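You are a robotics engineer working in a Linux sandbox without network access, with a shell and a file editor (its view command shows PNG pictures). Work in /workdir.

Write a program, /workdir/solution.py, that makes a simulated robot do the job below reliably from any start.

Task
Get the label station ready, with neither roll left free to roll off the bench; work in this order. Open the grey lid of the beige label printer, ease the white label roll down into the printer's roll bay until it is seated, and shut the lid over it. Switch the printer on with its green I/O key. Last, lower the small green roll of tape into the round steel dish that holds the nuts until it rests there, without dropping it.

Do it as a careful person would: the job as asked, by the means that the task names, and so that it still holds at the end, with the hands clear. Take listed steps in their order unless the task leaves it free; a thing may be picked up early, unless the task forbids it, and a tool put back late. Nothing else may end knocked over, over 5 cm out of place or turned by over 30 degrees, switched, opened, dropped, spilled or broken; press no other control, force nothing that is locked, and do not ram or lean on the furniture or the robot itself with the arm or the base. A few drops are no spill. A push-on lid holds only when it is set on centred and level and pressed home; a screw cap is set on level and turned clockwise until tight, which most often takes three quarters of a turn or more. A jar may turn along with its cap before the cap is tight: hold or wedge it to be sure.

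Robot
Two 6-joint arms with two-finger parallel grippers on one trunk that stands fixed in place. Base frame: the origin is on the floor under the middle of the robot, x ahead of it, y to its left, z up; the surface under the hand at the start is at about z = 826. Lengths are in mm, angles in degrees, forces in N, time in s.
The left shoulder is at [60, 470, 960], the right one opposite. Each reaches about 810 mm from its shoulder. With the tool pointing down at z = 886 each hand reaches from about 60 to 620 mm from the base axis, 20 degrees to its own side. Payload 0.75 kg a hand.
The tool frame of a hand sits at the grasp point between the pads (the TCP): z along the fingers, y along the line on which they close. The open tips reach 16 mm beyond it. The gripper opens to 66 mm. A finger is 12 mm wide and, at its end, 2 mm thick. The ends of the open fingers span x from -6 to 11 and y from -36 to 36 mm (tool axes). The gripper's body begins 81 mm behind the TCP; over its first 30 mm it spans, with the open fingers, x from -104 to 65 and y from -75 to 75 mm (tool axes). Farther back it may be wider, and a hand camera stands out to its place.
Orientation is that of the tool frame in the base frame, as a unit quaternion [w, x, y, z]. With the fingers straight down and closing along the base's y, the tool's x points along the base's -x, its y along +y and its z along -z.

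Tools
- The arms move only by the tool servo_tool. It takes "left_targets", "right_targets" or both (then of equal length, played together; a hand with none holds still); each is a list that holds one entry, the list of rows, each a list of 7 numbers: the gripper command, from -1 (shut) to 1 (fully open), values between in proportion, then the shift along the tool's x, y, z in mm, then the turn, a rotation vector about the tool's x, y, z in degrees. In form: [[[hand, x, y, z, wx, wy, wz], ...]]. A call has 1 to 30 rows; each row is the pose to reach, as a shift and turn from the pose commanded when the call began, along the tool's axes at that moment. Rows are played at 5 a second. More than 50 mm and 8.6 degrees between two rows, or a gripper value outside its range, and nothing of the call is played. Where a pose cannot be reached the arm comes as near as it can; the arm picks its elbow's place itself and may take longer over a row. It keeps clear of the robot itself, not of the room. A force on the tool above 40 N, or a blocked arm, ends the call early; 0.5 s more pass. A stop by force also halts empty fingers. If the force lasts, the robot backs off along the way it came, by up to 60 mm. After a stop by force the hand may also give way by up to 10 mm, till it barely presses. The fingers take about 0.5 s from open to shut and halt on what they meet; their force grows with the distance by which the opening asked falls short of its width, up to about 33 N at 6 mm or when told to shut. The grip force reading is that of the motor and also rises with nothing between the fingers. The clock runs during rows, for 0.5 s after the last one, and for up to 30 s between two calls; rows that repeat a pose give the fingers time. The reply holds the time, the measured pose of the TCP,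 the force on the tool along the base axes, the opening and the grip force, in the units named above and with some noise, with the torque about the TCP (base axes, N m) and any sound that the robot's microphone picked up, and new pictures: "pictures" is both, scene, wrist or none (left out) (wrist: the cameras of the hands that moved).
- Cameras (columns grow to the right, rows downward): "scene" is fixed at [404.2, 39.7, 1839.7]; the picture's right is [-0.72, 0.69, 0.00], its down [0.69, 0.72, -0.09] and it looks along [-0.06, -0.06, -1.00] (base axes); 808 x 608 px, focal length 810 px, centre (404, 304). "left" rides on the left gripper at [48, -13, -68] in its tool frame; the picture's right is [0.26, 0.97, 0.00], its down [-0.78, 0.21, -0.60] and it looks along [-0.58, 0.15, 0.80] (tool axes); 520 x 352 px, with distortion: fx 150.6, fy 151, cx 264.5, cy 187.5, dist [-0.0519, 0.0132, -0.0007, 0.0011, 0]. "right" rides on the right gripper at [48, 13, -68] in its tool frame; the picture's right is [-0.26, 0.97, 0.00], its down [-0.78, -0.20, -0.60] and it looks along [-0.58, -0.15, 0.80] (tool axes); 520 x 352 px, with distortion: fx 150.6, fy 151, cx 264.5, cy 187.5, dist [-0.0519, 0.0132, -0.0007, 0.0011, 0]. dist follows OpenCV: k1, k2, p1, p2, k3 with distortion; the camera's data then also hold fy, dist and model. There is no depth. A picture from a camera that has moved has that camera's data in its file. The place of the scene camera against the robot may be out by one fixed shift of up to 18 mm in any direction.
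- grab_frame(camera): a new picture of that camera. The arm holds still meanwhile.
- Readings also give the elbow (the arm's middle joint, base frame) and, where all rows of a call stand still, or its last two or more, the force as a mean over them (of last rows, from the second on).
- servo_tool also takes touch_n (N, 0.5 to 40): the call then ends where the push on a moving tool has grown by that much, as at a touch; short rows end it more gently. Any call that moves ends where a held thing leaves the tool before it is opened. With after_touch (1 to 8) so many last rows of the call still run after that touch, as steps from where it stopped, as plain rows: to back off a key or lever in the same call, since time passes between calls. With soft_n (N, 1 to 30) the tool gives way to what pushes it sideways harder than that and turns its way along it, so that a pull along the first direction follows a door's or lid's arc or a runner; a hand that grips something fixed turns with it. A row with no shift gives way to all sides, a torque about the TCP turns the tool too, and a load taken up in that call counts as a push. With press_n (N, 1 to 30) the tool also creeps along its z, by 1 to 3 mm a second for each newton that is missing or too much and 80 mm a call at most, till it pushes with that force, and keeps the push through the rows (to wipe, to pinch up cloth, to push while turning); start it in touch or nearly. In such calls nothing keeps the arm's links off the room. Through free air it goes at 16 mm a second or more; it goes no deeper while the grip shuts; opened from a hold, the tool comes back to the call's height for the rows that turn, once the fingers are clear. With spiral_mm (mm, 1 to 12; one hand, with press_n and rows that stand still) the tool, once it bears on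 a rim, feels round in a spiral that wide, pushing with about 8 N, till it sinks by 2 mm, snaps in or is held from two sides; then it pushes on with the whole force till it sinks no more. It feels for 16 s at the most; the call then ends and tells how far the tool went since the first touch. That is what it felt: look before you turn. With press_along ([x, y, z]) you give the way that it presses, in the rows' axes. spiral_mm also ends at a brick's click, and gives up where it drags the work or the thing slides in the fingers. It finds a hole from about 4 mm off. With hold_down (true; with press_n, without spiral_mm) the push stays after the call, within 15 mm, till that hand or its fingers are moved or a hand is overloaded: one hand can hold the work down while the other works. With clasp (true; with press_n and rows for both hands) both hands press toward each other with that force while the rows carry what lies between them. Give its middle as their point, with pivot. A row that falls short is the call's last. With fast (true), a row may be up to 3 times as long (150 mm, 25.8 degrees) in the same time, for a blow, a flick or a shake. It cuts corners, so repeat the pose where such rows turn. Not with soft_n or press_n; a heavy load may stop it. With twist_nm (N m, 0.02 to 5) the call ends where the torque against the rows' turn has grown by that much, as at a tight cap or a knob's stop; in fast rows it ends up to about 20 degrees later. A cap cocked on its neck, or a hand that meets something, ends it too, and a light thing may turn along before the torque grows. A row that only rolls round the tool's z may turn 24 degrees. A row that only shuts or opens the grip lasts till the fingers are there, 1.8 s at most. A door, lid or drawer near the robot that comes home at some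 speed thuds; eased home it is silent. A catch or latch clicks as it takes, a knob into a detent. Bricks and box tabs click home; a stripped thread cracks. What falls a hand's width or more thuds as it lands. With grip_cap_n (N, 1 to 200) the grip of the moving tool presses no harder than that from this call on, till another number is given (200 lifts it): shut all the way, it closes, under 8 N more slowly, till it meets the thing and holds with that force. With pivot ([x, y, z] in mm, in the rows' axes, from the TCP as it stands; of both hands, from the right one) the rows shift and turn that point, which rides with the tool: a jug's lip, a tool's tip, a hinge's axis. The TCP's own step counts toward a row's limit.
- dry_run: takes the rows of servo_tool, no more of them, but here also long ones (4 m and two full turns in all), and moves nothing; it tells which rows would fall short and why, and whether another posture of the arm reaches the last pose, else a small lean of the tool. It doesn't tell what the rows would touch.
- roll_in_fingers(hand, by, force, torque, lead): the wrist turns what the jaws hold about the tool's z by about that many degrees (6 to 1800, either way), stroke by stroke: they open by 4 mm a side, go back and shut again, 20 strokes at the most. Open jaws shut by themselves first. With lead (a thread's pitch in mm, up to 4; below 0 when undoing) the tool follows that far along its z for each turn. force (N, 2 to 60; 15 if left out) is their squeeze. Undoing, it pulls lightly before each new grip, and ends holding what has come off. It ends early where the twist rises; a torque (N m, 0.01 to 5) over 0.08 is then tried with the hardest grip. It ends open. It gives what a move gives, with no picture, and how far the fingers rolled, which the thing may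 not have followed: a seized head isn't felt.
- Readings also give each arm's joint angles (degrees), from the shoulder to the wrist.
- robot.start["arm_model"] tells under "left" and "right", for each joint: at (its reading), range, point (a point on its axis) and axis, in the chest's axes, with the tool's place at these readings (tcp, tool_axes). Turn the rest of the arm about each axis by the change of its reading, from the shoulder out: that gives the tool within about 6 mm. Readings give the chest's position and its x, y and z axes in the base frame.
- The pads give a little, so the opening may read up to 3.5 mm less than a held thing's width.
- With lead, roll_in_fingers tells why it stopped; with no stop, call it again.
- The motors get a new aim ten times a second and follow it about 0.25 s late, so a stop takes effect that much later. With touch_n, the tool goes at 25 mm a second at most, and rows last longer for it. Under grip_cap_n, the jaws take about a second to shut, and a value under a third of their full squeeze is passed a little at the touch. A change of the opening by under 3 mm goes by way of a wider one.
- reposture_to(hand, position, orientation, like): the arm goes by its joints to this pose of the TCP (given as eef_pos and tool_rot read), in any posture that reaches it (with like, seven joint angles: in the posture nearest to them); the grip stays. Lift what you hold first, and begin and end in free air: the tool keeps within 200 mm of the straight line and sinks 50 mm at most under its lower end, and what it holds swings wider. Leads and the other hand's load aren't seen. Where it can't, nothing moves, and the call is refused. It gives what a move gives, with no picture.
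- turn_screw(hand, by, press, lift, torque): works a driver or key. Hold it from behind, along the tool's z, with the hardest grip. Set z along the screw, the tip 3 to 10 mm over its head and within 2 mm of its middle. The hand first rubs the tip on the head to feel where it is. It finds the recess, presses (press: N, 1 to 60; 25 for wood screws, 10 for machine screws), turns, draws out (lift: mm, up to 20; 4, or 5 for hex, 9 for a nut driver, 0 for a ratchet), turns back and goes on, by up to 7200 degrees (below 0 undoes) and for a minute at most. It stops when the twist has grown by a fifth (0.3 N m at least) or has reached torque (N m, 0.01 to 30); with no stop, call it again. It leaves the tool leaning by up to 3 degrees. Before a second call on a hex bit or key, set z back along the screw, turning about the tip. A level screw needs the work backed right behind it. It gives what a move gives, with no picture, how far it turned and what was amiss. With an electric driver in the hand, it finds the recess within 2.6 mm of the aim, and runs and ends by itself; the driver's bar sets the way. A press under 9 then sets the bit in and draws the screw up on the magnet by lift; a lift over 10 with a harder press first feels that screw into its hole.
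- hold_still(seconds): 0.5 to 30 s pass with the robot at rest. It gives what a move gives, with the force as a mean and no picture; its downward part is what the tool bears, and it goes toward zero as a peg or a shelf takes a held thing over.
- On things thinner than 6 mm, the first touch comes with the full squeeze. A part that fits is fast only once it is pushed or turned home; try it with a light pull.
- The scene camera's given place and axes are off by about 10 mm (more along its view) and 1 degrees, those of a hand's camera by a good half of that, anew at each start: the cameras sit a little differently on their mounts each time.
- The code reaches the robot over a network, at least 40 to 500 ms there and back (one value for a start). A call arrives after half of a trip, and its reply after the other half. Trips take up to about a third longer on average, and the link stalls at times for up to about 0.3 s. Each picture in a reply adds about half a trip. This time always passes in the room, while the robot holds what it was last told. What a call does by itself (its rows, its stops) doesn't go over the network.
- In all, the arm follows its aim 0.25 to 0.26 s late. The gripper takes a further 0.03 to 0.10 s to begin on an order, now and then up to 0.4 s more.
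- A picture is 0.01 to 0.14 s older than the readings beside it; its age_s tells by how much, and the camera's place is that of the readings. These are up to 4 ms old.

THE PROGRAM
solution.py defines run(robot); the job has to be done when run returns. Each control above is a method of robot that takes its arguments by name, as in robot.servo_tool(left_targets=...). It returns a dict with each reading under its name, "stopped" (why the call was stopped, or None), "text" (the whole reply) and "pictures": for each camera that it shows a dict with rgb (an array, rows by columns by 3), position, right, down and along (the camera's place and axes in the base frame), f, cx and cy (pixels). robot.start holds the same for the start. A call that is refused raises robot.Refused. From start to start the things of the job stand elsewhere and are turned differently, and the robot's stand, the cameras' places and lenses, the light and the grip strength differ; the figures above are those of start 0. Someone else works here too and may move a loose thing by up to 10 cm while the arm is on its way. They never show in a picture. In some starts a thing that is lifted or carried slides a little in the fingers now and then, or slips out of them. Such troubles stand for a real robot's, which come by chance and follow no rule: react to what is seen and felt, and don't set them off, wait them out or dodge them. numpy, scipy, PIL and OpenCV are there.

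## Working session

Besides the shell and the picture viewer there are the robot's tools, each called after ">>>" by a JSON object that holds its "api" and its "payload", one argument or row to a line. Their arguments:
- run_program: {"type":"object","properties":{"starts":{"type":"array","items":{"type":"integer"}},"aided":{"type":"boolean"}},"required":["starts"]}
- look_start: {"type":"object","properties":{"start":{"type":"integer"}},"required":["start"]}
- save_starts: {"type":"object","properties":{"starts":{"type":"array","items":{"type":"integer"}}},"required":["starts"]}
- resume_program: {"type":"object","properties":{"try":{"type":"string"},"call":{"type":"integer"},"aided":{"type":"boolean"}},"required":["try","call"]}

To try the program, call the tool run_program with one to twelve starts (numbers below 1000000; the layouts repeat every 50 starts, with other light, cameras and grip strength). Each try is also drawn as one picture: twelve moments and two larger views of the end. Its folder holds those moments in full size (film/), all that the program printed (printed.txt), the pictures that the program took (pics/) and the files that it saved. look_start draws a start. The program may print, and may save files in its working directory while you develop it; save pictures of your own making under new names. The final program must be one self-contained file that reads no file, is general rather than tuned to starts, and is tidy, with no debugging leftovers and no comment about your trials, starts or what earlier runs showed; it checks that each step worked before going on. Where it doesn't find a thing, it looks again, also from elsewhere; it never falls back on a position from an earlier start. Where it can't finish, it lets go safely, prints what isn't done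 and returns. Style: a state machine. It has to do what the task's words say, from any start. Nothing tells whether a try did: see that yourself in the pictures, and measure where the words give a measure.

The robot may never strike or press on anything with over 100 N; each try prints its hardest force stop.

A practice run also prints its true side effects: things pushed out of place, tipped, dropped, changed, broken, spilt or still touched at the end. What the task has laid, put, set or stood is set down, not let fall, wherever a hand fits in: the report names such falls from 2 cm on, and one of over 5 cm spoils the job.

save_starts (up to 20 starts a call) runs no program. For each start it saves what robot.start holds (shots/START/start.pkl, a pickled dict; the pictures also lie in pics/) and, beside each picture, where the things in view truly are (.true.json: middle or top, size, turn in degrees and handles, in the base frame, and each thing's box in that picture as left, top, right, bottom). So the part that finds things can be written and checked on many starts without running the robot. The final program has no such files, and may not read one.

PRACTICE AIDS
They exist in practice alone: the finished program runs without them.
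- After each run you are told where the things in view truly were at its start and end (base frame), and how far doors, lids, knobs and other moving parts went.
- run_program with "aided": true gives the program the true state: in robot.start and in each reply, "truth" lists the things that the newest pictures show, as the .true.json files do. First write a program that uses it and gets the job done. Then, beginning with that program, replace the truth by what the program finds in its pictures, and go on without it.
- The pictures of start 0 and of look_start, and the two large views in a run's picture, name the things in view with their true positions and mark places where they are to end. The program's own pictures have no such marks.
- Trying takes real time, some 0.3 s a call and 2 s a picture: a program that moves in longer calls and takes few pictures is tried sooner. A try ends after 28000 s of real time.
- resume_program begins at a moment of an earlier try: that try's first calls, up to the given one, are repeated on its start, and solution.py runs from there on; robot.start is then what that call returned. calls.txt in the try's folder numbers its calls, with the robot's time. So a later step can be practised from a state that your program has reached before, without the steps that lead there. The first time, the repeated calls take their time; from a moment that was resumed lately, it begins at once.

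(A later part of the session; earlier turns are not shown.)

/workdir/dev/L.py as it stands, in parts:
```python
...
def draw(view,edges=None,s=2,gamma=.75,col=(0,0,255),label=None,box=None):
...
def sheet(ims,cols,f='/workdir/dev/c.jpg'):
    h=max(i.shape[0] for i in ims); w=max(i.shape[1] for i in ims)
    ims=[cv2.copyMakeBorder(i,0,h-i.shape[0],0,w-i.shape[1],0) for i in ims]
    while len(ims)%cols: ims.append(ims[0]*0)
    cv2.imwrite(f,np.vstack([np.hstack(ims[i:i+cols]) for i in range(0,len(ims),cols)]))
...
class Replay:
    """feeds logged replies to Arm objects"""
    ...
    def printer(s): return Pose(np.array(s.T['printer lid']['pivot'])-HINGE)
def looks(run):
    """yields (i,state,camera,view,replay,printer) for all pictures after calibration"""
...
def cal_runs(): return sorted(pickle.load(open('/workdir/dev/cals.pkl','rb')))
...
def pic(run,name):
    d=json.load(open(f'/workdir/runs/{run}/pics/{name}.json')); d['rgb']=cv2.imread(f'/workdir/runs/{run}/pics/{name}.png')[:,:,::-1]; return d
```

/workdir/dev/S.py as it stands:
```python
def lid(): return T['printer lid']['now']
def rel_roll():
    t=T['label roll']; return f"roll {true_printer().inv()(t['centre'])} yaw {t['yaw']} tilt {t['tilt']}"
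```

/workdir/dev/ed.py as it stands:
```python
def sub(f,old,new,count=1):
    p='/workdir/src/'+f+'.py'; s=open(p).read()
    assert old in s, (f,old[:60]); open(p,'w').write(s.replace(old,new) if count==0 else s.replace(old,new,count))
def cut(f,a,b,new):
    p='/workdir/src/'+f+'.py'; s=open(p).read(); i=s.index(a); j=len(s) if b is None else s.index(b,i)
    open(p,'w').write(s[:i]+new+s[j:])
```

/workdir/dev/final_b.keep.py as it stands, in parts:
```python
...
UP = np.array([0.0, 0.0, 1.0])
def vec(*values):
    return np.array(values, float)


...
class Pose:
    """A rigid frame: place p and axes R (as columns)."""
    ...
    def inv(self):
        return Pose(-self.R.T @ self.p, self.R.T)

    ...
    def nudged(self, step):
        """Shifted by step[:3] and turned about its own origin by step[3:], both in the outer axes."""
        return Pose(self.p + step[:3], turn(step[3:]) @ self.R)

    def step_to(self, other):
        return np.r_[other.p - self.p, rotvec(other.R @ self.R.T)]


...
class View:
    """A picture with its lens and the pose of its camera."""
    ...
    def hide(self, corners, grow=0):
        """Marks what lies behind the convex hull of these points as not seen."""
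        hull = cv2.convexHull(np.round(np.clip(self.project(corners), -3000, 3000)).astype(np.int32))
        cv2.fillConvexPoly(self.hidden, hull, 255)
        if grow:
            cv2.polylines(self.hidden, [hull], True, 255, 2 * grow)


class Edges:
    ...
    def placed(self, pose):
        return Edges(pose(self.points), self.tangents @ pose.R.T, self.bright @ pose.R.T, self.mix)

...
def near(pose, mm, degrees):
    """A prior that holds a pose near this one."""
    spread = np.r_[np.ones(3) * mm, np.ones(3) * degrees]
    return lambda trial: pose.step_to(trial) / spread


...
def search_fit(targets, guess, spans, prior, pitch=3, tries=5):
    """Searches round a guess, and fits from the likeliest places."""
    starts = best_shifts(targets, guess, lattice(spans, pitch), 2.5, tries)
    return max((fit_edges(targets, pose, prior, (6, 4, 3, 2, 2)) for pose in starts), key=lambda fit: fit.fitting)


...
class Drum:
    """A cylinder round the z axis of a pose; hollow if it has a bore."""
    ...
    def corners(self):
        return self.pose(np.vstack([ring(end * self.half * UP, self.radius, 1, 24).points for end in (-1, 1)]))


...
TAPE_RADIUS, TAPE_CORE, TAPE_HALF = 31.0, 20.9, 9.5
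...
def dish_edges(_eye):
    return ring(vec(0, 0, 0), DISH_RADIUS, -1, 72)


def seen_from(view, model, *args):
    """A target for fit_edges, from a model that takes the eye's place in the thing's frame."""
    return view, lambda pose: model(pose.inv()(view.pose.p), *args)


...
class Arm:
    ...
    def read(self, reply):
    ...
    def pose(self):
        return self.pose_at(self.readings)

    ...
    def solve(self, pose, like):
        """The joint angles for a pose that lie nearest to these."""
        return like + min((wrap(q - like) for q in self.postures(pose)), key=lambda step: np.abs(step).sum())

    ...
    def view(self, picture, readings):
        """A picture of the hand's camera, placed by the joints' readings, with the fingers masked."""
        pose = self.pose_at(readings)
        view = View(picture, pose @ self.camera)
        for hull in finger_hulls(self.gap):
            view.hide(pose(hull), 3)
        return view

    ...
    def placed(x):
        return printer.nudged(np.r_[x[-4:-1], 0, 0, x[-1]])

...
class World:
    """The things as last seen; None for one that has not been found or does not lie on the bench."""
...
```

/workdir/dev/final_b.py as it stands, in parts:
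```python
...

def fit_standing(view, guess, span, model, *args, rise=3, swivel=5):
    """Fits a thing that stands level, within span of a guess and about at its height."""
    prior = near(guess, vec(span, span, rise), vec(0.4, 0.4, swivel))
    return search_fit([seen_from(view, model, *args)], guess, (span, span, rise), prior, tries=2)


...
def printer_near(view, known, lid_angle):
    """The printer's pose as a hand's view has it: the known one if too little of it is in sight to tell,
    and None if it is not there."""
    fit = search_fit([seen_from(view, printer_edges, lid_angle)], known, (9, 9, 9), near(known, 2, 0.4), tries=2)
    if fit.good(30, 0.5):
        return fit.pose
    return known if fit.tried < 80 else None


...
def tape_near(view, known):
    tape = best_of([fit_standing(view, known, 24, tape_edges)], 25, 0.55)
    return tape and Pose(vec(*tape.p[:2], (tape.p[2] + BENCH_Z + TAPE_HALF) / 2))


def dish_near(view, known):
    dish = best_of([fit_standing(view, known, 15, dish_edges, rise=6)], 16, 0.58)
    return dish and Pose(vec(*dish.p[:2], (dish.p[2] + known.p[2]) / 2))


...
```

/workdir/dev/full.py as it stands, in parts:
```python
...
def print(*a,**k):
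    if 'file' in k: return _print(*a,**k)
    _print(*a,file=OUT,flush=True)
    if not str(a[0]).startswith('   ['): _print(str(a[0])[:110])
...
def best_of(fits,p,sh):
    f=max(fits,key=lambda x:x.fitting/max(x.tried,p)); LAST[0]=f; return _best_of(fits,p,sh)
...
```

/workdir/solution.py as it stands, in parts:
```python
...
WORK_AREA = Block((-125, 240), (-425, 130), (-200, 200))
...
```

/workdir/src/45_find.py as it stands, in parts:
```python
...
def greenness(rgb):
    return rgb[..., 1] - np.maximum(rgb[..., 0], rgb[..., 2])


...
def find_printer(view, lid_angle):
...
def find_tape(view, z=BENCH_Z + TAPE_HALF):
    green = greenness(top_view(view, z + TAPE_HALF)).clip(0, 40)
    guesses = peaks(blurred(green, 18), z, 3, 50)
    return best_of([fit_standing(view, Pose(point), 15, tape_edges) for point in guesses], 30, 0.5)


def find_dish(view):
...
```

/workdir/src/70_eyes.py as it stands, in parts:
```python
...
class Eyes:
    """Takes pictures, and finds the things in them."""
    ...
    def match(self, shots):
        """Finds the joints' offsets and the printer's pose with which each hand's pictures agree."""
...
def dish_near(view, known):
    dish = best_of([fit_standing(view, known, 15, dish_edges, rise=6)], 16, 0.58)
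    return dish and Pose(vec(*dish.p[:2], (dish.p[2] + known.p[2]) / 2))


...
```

```bash
cd /workdir && cat src/*.py > solution.py; grep -H dish_near runs/035_start*/diag.txt; echo; sed -n '/== fetch_roll/,/== check_bay/p' runs/035_start34/diag.txt | cut -c1-230; echo; sed -n '/== seat_roll/,/== shut_lid/p' runs/035_start42/diag.txt | cut -c1-230; sed -n 1,112p src/65_plans.py
```

```text
runs/035_start33/diag.txt:  dish_near 31/31 [494.  -58.5 868. ] [-2.2 -1.9 -0.5 -0.  -0.1  0. ]
runs/035_start34/diag.txt:  dish_near 43/43 [ 484.9 -159.   868. ] [ 3.5  0.5  1.6 -0.  -0.2 -0. ]
runs/035_start37/diag.txt:  dish_near 42/43 [490.5 -54.1 868. ] [ 3.5  0.8  0.7 -0.  -0.3 -0. ]
runs/035_start42/diag.txt:  dish_near 42/42 [ 438.5 -157.9  868. ] [ 0.6  0.5 -2.2  0.  -0.2  0. ]

== fetch_roll [48] t140 lid 92.7 roll [ -66. -159.  -39.] yaw 11.0 tilt 0 tape [290.0, -332.0, 835.0] 0
  pinch right az 11 dip 20 [100.4   7.5 127.1 -75.8  75.8  42.8]
  roll_near 88/93 [ 0.3 -1.3  0.   0.   0.   0.2] err [-3.9  1.7  0. ] yaw 0.1 tilt -0.0/0
  roll_near 91/91 [ 0.3 -0.4  0.   0.   0.   0. ] err [-3.6  1.4  0. ] yaw 0.1 tilt -0.0/0
  roll_near 86/90 [ 0.1 -0.4  0.   0.   0.   0. ] err [-3.5  1.   0. ] yaw 0.1 tilt -0.0/0
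  work [58] miss [ 0.3 -1.7 -4.1 -0.9 -0.1 -0.2] gap 30.6 lid 92.7 roll [ -76. -163.  -30.] yaw 11.0 tilt 16 tape [290.0, -332.0, 835.0] 0
  held 68/71 change [ 1.7  0.1 -1.1  0.   2.1 -0. ] err [-3.6  1.8  0.3] yaw -0.1 tilt 19.8/21 gap 28.6
== lay_roll [61] t164 lid 92.7 roll [ -78. -167.   -7.] yaw 8.0 tilt 21 tape [290.0, -332.0, 835.0] 0
  held 70/71 change [ 0.   0.1 -0.1 -0.1  0.  -0. ] err [-3.2  2.2  1.3] yaw -0.3 tilt 20.0/21 gap 28.6
  work [67] miss [ 0.1 -1.1 -0.9 -0.2 -0.2  0.2] gap 65.9 lid 92.7 roll [ -39. -168.  -39.] yaw -15.0 tilt 4 tape [290.0, -332.0, 835.0] 0
== review [67] t179 lid 92.7 roll [ -39. -168.  -39.] yaw -15.0 tilt 4 tape [290.0, -332.0, 835.0] 0
  find_dish 68/72 [ 484.9 -159.   868. ]
  find_tape 74/80 [ 284.8 -330.3  834.8] [-5.2  1.7 -0.2]
  find_roll 91/100 [ 311.3 -119.9  864. ] [-4.7  3.1  0. ] yaw 0.2 tilt -0.0/4
  lid above 92.0 known 92.0 true 92.7
== fetch_roll [69] t182 lid 92.7 roll [ -39. -168.  -39.] yaw -15.0 tilt 4 tape [290.0, -332.0, 835.0] 0
  pinch left az -15 dip 20 [ 92.8  40.5  71.1 -75.   72.1  17.1]
  roll_near 92/95 [ 1.5 -1.2  0.   0.   0.  -0. ] err [-3.2  1.9  0. ] yaw 0.1 tilt -0.0/4
  roll_near 89/89 [  5.6 -17.8   0.    0.    0.  -30.6] err [-13.6  23.2   0. ] yaw 46.6 tilt -0.0/128
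A thing is not where it was; looking again.
== fetch_roll [77] t201 lid 92.7 roll [   5. -251.  -39.] yaw -156.0 tilt 114 tape [290.0, -332.0, 835.0] 0
  pinch left az -45 dip 20 [  82.1   22.   104.1 -106.7   35.9   34.6]
  roll_near 31/100 None err 
A thing is not where it was; looking again.
== review [83] t207 lid 92.7 roll [   5. -251.  -39.] yaw -156.0 tilt 114 tape [290.0, -332.0, 835.0] 0
  find_dish 68/72 [ 485.  -159.1  868. ]
  find_tape 73/80 [ 284.8 -330.3  834.9] [-5.2  1.7 -0.1]
  find_roll 80/80 [ 353.8 -202.3  864. ] [-6.2  3.7  0. ] yaw -0.3 tilt -0.0/114
  lid above 92.0 known 92.0 true 92.7
== fetch_roll [85] t210 lid 92.7 roll [   5. -251.  -39.] yaw -156.0 tilt 114 tape [290.0, -332.0, 835.0] 0
  pinch right az 24 dip 20 [  78.6  -19.   157.5 -103.    52.1   46.5]
  roll_near 88/94 [ 1.8 -1.8  0.   0.   0.   0.7] err [-4.3  1.9  0. ] yaw 0.4 tilt -0.0/114
  roll_near 88/90 [-0.1  0.1  0.   0.   0.   0.1] err [-4.4  2.   0. ] yaw 0.4 tilt -0.0/114
  roll_near 87/90 [ 1.1 -1.   0.   0.   0.  -0.2] err [-3.4  1.   0. ] yaw 0.3 tilt -0.0/114
  work [95] miss [-1.4 -0.4 -3.1 -0.4  0.5  0.1] gap 30.7 lid 92.7 roll [  -7. -255.  -30.] yaw -154.0 tilt 117 tape [290.0, -332.0, 835.0] 0
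  held 66/71 change [ 1.3  0.1 -1.   0.2  1.2 -0. ] err [-2.8  1.   0.9] yaw 0.3 tilt 20.5/118 gap 28.7
== lay_roll [98] t234 lid 92.7 roll [ -10. -256.   -7.] yaw -157.0 tilt 118 tape [290.0, -332.0, 835.0] 0
  held 70/71 change [ 0.1  0.1 -0.1 -0.3  0.1 -0. ] err [-2.9  1.9  0.6] yaw -0.3 tilt 20.1/118 gap 28.5
  work [105] miss [ 0.2  0.6 -1.4 -0.4  0.1 -0.1] gap 65.6 lid 92.7 roll [  -6. -154.  -39.] yaw 164.0 tilt 115 tape [290.0, -332.0, 835.0] 0
== review [105] t254 lid 92.7 roll [  -6. -154.  -39.] yaw 164.0 tilt 115 tape [290.0, -332.0, 835.0] 0
  find_dish 68/72 [ 484.9 -159.   868. ]
  find_tape 74/80 [ 284.8 -330.4  834.7] [-5.2  1.6 -0.3]
  find_roll 100/100 [ 344.1 -106.5  864. ] [-4.9  2.5  0. ] yaw -0.2 tilt -0.0/115
  lid above 92.0 known 92.0 true 92.7
== fetch_roll [107] t257 lid 92.7 roll [  -6. -154.  -39.] yaw 164.0 tilt 115 tape [290.0, -332.0, 835.0] 0
  pinch left az -16 dip 20 [ 89.   36.6  78.4 -77.9  66.7  19.4]
  roll_near 92/95 [ 1.5 -0.7  0.   0.   0.   0.2] err [-3.4  1.8  0. ] yaw 0.0 tilt -0.0/115
  roll_near 90/91 [-0.1 -0.4  0.   0.   0.  -0.1] err [-3.5  1.4  0. ] yaw -0.1 tilt -0.0/115
  roll_near 87/90 [-0.3 -0.8  0.   0.   0.   0. ] err [-3.8  0.6  0. ] yaw -0.1 tilt -0.0/115
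  work [117] miss [ 0.3  3.4 -5.2  0.6  0.3  0.2] gap 30.6 lid 92.7 roll [ -14. -148.  -31.] yaw 164.0 tilt 115 tape [290.0, -332.0, 835.0] 0
  held 69/74 change [ 2.   0.6  0.4 -1.4  2.5 -0. ] err [-2.9  1.1  1.1] yaw 0.4 tilt 19.2/112 gap 28.6
== seat_roll [120] t282 lid 92.7 roll [ -17. -143.   -8.] yaw 167.0 tilt 112 tape [290.0, -332.0, 835.0] 0
  held 65/74 change [-0.2 -0.6  0.6  0.5  0.2 -0. ] err [-3.8  0.9  0.1] yaw 0.2 tilt 13.6/114 gap 28.2
  printer_near [-0.  -0.2  1.6 -0.3  0.  -0. ] err [-3.2  1.7  0.7 -0.3  0.  -0.5]
  work [132] miss [-0.4 -1.4  1.6 -0.1  0.  -0.1] gap 63.8 lid 92.9 roll [ 97.  -1. -27.] yaw 89.0 tilt 109 tape [290.0, -332.0, 835.0] 0
== check_bay [132] t313 lid 92.9 roll [ 97.  -1. -27.] yaw 89.0 tilt 109 tape [290.0, -332.0, 835.0] 0

== seat_roll [85] t205 lid 93.0 roll [ -33. -201.   -7.] yaw 149.0 tilt 18 tape [295.0, -312.0, 835.0] 0
  held 57/69 change [-0.1 -1.7  0.1  2.8  0.1 -0. ] err [-1.9  2.9 -1.8] yaw -0.8 tilt 15.9/16 gap 28.4
  printer_near [-3.   0.2  0.2  0.   0.2 -0.2] err [-5.1  2.2 -0.6  0.   0.2  0. ]
  work [99] miss [-0.2 -0.2 -0.2  0.2 -0.1  0.1] gap 65.8 lid 93.2 roll [ 92.   0. -27.] yaw 91.0 tilt 4 tape [295.0, -312.0, 835.0] 0
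== check_bay [99] t235 lid 93.2 roll [ 92.   0. -27.] yaw 91.0 tilt 4 tape [295.0, -312.0, 835.0] 0
  printer_near [-1.9 -0.7 -1.8  0.4  0.1 -0.3] err [-4.   1.2 -2.6  0.4  0.1 -0.1]
  printer_near [-0.3  0.4 -0.5 -0.4  0.4 -0.3] err [-2.5  2.4 -1.3 -0.4  0.4 -0.1]
  in bay 157/200 [ 93.3  -2.5 -27.9] [-0.4 57.1 -4.2] lid 93.2 roll [ 92.   0. -27.] yaw 91.0 tilt 4 tape [295.0, -312.0, 835.0] 0
== review [107] t244 lid 93.2 roll [ 92.   0. -27.] yaw 91.0 tilt 4 tape [295.0, -312.0, 835.0] 0
  find_dish 72/72 [ 438.5 -157.9  868. ]
  find_tape 69/80 [ 294.4 -310.6  836.2] [-0.6  1.4  1.2]
  lid above 93.0 known 93.0 true 93.2
== shut_lid [112] t254 lid 93.2 roll [ 92.   0. -27.] yaw 91.0 tilt 4 tape [295.0, -312.0, 835.0] 0


# ---------------------------------------------------------------- choosing how to do a step


def choose(plans, shapes, enough=12):
    """Takes the plan (cost, arm, path, details) with the best margin for its cost.
    Returns the joint angles to begin it with, and its details."""
    best = None
    for cost, arm, path, details in sorted(plans, key=lambda plan: plan[0]):
        if best and enough - cost <= best[0]:
            break
        margin, joints = arm.rate(path, shapes)
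        if margin > 2 and (not best or min(margin, enough) - cost > best[0]):
            best = min(margin, enough) - cost, joints, details
    if not best:
        raise Trouble("the hand cannot get there")
    return best[1:]


def plan_lid(world, arm, end):
    printer, start, plans = world.printer, world.lid_angle, []
    for style in product(range(-20, 35, 4), (0, 10, 20), (10, 20)):
        off_start, off_end = (round_tab(printer, angle, style, STAND_OFF) for angle in (start, end))
        cost = np.abs(style - vec(12, 0, 10)).sum() / 6
        plans.append((cost, arm, [off_start, *lid_arc(printer, start, end, style, 8), off_end], style))
    return choose(plans, world.shapes("lid", "printer"))


def ways_in(roll, steepest):
    """The ways to pinch a roll: its pose with x leading into the core, and the hand's dip against that."""
    if tilt_of(roll) > 15:
        spins = range(0, 360, 20) if upright(roll) else (0, -20, 20)
        return [(high_end_first(roll) @ Pose(R=turn([spin, 0, 0])), 0) for spin in spins]
    return [(way, dip) for way in (roll, roll @ END_FOR_END) for dip in range(20, steepest + 1, 5)]


def pinching(arm, way, dip):
    return into_core(arm, way, dip) + closing_on_wall(arm, way, dip)[::2]


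def suits(world, arm, roll):
    """Whether this arm can pinch a roll in this pose with ease."""
    return any(arm.rate(pinching(arm, *way), world.shapes("roll"))[0] > 13 for way in ways_in(roll, 30))


def steepness(dip):
    """What it costs to go into the core at this dip: the steeper, the less room the finger has there."""
    return max(dip - 20, 0) ** 2 / 80


def plan_pinch(world, arms, roll):
    """A pinch on the roll; by the left hand if that can be, since that one loads the printer."""
    plans = [(steepness(dip) + 6 * (arm.side > 0), arm, pinching(arm, way, dip), (arm, way, dip))
             for arm in arms for way, dip in ways_in(roll, 45)]
    return choose(plans, world.shapes("roll"))


def plan_shove(world, arms):
    """A push that brings the lying roll to where a hand can get at its core."""
    roll, plans = world.roll, []
    for quarter, distance in product(range(4), (25, 50, 75)):
        azimuth = heading(roll.R[:, 0]) + 90 * quarter
        goal = roll.shifted(distance * level(azimuth))
        outline = np.linspace(*Drum(goal @ LYING, ROLL_RADIUS, ROLL_HALF).corners().reshape(2, -1, 3), 5)
        room = min(shape.distance(outline).min() for shape in world.shapes("roll", "bench"))
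        if room < 8 or world.printer.inv()(goal.p)[0] < BENCH_EDGE + 45:
            continue
        aims = [pointing(azimuth, dip, twist) for dip in (55, 70) for twist in range(0, 360, 45)]
        aims += [pointing(twist, 90) for twist in range(0, 360, 20) if quarter % 2]
        with suppress(Trouble):
            cost = steepness(plan_pinch(world, arms, goal)[1][2]) + distance / 25
            plans += [(cost, arm, shoving(roll, axes, azimuth, distance), (arm, axes, azimuth, distance))
                      for arm, axes in product(arms, aims)]
    return choose(plans, world.shapes("roll"))


def plan_handover(world, arm, held, taker):
    """A way to lay the held roll down close by, in a pose that suits the other arm."""
    now = arm.pose @ held
    spots = lattice((140, 140, 0), 35) + vec(*now.p[:2], BENCH_Z + ROLL_RADIUS)
    inside = world.printer.inv()(spots)[:, 0] - BENCH_EDGE
    room = np.min([shape.distance(spots) for shape in world.shapes("roll", "bench")], 0)
    costs = np.linalg.norm(spots - now.p, axis=1) + 2 * np.maximum(100 - inside, 0) + 2 * np.maximum(90 - room, 0)
    free = (inside > 60) & (room > 68)
    choice = [(cost + 1.5 * abs(yaw - heading(now.R[:, 0])), yaw, *spot)
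              for yaw in range(-60, 165, 15) for cost, spot in zip(costs[free], spots[free])]
    for _, yaw, *spot in sorted(choice):
        roll = Pose(spot, rot_z(yaw))
        for dip in (20, 30) if suits(world, taker, roll) else ():
            margin, joints = arm.rate(laying_down(arm, held, roll, dip), world.shapes("roll"))
            if margin > 10:
                return joints, (roll, dip)
    raise Trouble("there is no room to lay the label roll down")


def plan_bay(world, arm, held):
    """The joint angles with which the held roll hangs over the bay."""
    deepest = into_bay(arm, held)
    path = [(deepest.shifted(75 * UP), PINCH_GAP)] + letting_down(arm, deepest)
    plan = 0, arm, [(world.printer @ pose, gap) for pose, gap in path], None
    return choose([plan], world.shapes("printer", "lid", "roll"))[0]


def plan_press(world, arm, point):
    plans = []
    for azimuth, dip, twist in product(range(-80, 1, 20), (55, 65, 75, 85), (-90, 0, 90)):
        axes = pointing(azimuth, dip, twist)
        plans.append((abs(dip - 75) / 10 + abs(twist) / 90, arm, onto_point(point, axes), axes))
    return choose(plans, world.shapes("printer", "roll"))
```

```bash
cd /workdir && cat > dev/t70.py <<'E'
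exec(open('dev/L.py').read())
import os
from multiprocessing import Pool
cv2.setNumThreads(1)
def one(run):
    names=sorted(n[:-4] for n in os.listdir(f'runs/{run}/pics') if n.endswith('.png'))
    if 'is ready' not in open(f'runs/{run}/printed.txt').read(): return None
    out=[]; rng=np.random.default_rng(1)
    for n in [names[-2]]+(['162_right'] if run=='031_start33' else []):
        v=View(pic(run,n)); sv=View(pic(run,names[2 if 'scene' in names[2] else 3])); P=find_printer(View(pic(run,names[3])),0) or find_printer(View(pic(run,names[-1])),0)
        TP=Pose([305+50*round((P.p[0]-305)/50),45+50*round((P.p[1]-45)/50),903]); 
        g=(greenness(v.rgb)>25).astype(np.uint8); k,lab,st,_=cv2.connectedComponentsWithStats(g); big=1+st[1:,4].argmax()
        hull=cv2.convexHull(np.argwhere(lab==big)[:,::-1].astype(np.int32)); cv2.fillConvexPoly(v.hidden,hull,255); cv2.polylines(v.hidden,[hull],True,255,8); v.hidden[165:]=255
        D=Pose(vec(TP.p[0]+135,TP.p[1]-205,868)); tg=[seen_from(v,dish_edges)]
        f=max((search_fit(tg,D,(45,45,30),near(D,30,5),tries=30),),key=lambda f:f.fitting); D=f.pose
        res=np.zeros((3,3),int)
        for i in range(25):
            K=D.nudged(rng.normal(size=6)*[4,4,2.5,.4,.4,0]); prior=near(K,vec(15,15,6),vec(.4,.4,5))
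            for j,(pitch,tries) in enumerate(((3,2),(3,8),(2,8))):
                r=best_of([search_fit(tg,K,(15,15,6),prior,pitch,tries)],16,.58)
                res[j,2 if r is None else int(np.linalg.norm((r.p-D.p)[:2])>4)]+=1
        out.append((run,n,f.fitting,f.tried,res))
    return out
runs=sorted(d.split('/')[-1] for a in ('028','031') for d in glob.glob(f'runs/{a}_start*'))
with Pool(2) as p: R=[x for o in p.map(one,runs) if o for x in o]
for r in R:
    if r[4][:,1:].sum(): print(*r[:4],r[4].tolist())
print(sum(r[4] for r in R))
E
time python dev/t70.py
```

```text
028_start23 190_right 24 41 [[7, 0, 18], [13, 5, 7], [13, 3, 9]]
[[557   0  18]
 [563   5   7]
 [563   3   9]]
real	4m23.342s
user	8m19.065s
sys	0m1.232s
```

```bash
cd /workdir && cat > dev/t71.py <<'E'
exec(open('dev/L.py').read())
run='031_start33'; rp=Replay('035_start33',False)
refs={'left':[],'right':[]}
for i,n,kw,r in rp:
    for h,a in rp.arms.items(): refs[h].append((a.read_pose,a.readings.copy()))
rp=Replay('035_start33',False); arms=rp.arms
def shot(n):
    h=n.split('_')[1]; a=arms[h]; d=pic(run,n); pose=View(d).pose@a.given_camera.inv()
    like=min(refs[h],key=lambda r:np.linalg.norm(r[0].step_to(pose)))[1]
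    return d,a.solve(pose,like)
shots={arms['left']:[shot(f'{k:03d}_left') for k in (9,12,15,17,20)],arms['right']:[shot(f'{k:03d}_right') for k in (25,29,35,40,44)]}
w=World(); w.printer=find_printer(View(pic(run,'005_scene')),0); eyes=Eyes(None,list(arms.values()),w); eyes.match(shots)
print(w.printer.p,[a.offsets for a in arms.values()])
corr=w.printer@find_printer(View(pic(run,'047_scene')),0).inv(); v=View(pic(run,'141_scene')); v.pose=corr@v.pose; D=find_dish(v); print(D.p)
_b=best_of
def best_of(f,p,sh):
    global last; last=max(f,key=lambda x:x.fitting); return _b(f,p,sh)
a=arms['right']; ims=[]
v=View(pic(run,'141_scene')); v.pose=corr@v.pose; tape=find_tape(v)
for n in ('162_right','192_right'):
    d,q=shot(n); a.readings=q; a.gap=13.5; view=a.view(d,q)
    best=None
    for s in (1,-1):
        for dip in (60,70,80):
            g=Pose(a.pose(vec(3,0,15.5)+vec(0,22*s,0))+3*UP); f=search_fit([seen_from(view,tape_edges)],g,(12,12,12),near(g,8,8))
            if not best or f.fitting>best.fitting: best=f
    view.hide(Drum(best.pose,TAPE_RADIUS,TAPE_HALF).corners(),3)
    r=dish_near(view,D); print(n,best.fitting,best.tried,'dish',r is not None,last.fitting,last.tried,D.step_to(last.pose))
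    ims.append(draw(view,[dish_edges(0).placed(last.pose),dish_edges(0).placed(D)],1.5))
sheet(ims,2)
E
python dev/t71.py
```

```text
[357.65 146.15 901.29] [array([-2.27, -0.09,  0.19,  4.05,  0.69, -0.71]), array([-1.35, -0.2 ,  0.16,  2.97,  0.46, -1.35])]
[494.58 -57.92 868.  ]
162_right 42 46 dish True 28 32 [-2.57 -1.91 -0.4  -0.09 -0.15  0.  ]
192_right 42 45 dish True 32 32 [-2.27 -2.23 -0.42 -0.12 -0.14  0.01]
```

View /workdir/dev/c.jpg

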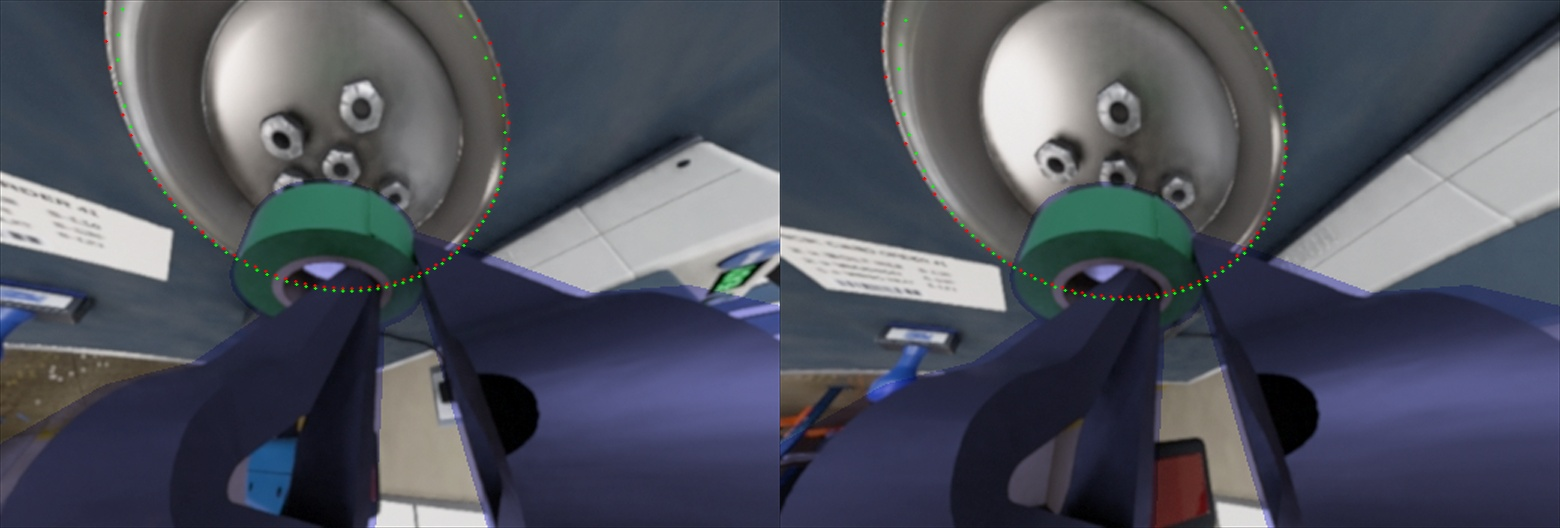

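```bash
cd /workdir && python - <<'E'
s=open('dev/t71.py').read()
s=s.replace("    ims.append(","""    rng=np.random.default_rng(0); res=np.zeros((3,3),int); ref=last.pose
    for i in range(60):
        K=D.nudged(rng.normal(size=6)*[1.5,1.5,1.5,.1,.1,0]); prior=near(K,vec(15,15,6),vec(.4,.4,5))
        for j,(pitch,tries) in enumerate(((3,2),(3,6),(2,6))):
            r=_b([search_fit([seen_from(view,dish_edges)],K,(15,15,6),prior,pitch,tries)],16,.58)
            res[j,2 if r is None else int(np.linalg.norm((r.p-ref.p)[:2])>4)]+=1
    print(res.tolist())
    ims.append(""")
open('dev/t72.py','w').write(s)
E
python dev/t72.py
```

```text
[357.65 146.15 901.29] [array([-2.27, -0.09,  0.19,  4.05,  0.69, -0.71]), array([-1.35, -0.2 ,  0.16,  2.97,  0.46, -1.35])]
[494.58 -57.92 868.  ]
162_right 42 46 dish True 28 32 [-2.57 -1.91 -0.4  -0.09 -0.15  0.  ]
[[48, 0, 12], [56, 0, 4], [60, 0, 0]]
192_right 42 45 dish True 32 32 [-2.27 -2.23 -0.42 -0.12 -0.14  0.01]
[[54, 0, 6], [59, 0, 1], [60, 0, 0]]
```

```bash
cd /workdir && cat > /tmp/e5.py <<'E'
exec(open('/workdir/dev/ed.py').read())
sub('45_find','''def fit_standing(view, guess, span, model, *args, rise=3, swivel=5):''','''def fit_standing(view, guess, span, model, *args, rise=3, swivel=5, pitch=3, tries=2):''')
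sub('45_find','''(span, span, rise), prior, tries=2)''','''(span, span, rise), prior, pitch, tries)''')
sub('70_eyes','''fit_standing(view, known, 24, tape_edges)]''','''fit_standing(view, known, 24, tape_edges, pitch=2, tries=6)]''')
sub('70_eyes','''fit_standing(view, known, 15, dish_edges, rise=6)]''','''fit_standing(view, known, 16, dish_edges, rise=6, pitch=2, tries=6)]''')
sub('70_eyes','''known, (9, 9, 9), near(known, 2, 0.4), tries=2)''','''known, (10, 10, 10), near(known, 2, 0.4), pitch=2)''')
E
python /tmp/e5.py; cat > dev/t73.py <<'E'
exec(open('dev/L.py').read())
import time
from multiprocessing import Pool
cv2.setNumThreads(1)
old={}; exec(open('dev/final_b.py').read(),old)
def one(run):
    out=[]; rng=np.random.default_rng(0)
    try:
      for i,s,cam,v,rp,P in looks(run):
        if cam=='scene' or not rp.T: continue
        T=rp.T; off=P.p-rp.printer().p
        if s in('open_lid','shut_lid','switch_on','check_bay'):
            lid=T['printer lid'].get('turned_to',T['printer lid'].get('q',None))
            if lid is None: lid=[x for k,x in T['printer lid'].items() if isinstance(x,float)][0]
            for k in range(2):
                K=P.nudged(rng.normal(size=6)*[1.5,1.5,1.5,0,0,.1]); t=time.time(); a=printer_near(v,K,lid); t=time.time()-t; b=old['printer_near'](v,K,lid)
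                out.append(('printer',run,i,s,[None if x is None else round(float(np.linalg.norm(P.step_to(x)[:3])),1) for x in (a,b)],t))
        if s=='fetch_tape' and not rp.arms[cam].gap<20:
            C=Pose(np.array(T['insulating tape']['centre'])+off*[1,1,0])
            for k in range(2):
                K=C.nudged(rng.normal(size=6)*[3,3,1,0,0,0]); t=time.time(); a=tape_near(v,K); t=time.time()-t; b=old['tape_near'](v,K)
                out.append(('tape',run,i,s,[None if x is None else round(float(np.linalg.norm((C.p-x.p)[:2])),1) for x in (a,b)],t))
    except FileNotFoundError: pass
    return out
if __name__=='__main__':
    rs=cal_runs()[-24:]
    with Pool(2) as p: R=[x for o in p.map(one,rs) for x in o]
    for kind in ('printer','tape'):
        X=[r for r in R if r[0]==kind]; print(kind,len(X),'time',np.mean([r[5] for r in X]))
        for j,n in enumerate(('new','old')): print(' ',n,'misses',sum(r[4][j] is None for r in X),np.percentile([r[4][j] for r in X if r[4][j] is not None],[50,90,99,100]))
        for r in X:
            a,b=r[4]
            if (a is None)!=(b is None) or (a is not None and abs(a-b)>2): print('   ',r[1:5])
E
grep -n "def lid" -A3 dev/H.py dev/S.py; python - <<'E'
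import json; print([t for t in json.load(open('/workdir/shots/100/pics/000_scene.true.json'))['things'] if t['name']=='printer lid'])
E
```

```text
dev/S.py:1:def lid(): return T['printer lid']['now']
dev/S.py-2-def rel_roll():
dev/S.py-3-    t=T['label roll']; return f"roll {true_printer().inv()(t['centre'])} yaw {t['yaw']} tilt {t['tilt']}"
[{'name': 'printer lid', 'centre': [507.0, 45.0, 928.0], 'handles': [[427.0, 45.0, 933.0]], 'moves': 'turns', 'axis': [0.0, 1.0, 0.0], 'pivot': [585.0, 45.0, 903.0], 'now': -0.0, 'shut_open': [0.0, 105.0], 'box': [431, 213, 534, 326]}]
```

```bash
cd /workdir && python - <<'E'
s=open('dev/t73.py').read()
i=s.index("            lid=T['printer lid'].get"); j=s.index("            for k in range(2):")
open('dev/t73.py','w').write(s[:i]+"            lid=T['printer lid']['now']\n"+s[j:])
E
time python dev/t73.py
```

```text
printer 254 time 0.6294893383041141
  new misses 0 [1.7 3.4 6.7 7.2]
  old misses 0 [1.7 3.4 6.7 7.2]
    ('020_start14', 104, 'check_bay', [2.7, 0.4])
tape 142 time 0.30380826600840394
  new misses 0 [2.2  4.59 6.88 7.9 ]
  old misses 0 [2.2  4.5  6.88 7.9 ]
real	2m24.372s
user	4m36.751s
sys	0m4.997s
```

```bash
cd /workdir && cat src/*.py > solution.py && python dev/lint.py && awk 'length>120' solution.py | wc -l && cp solution.py dev/final_c.py && python -c "import solution"
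```

```text
unused top ['run'] twice []
unused methods []
unused attrs set()
dish_edges unused {'_eye'} shadows 
undefined set()
blank runs []
0
```

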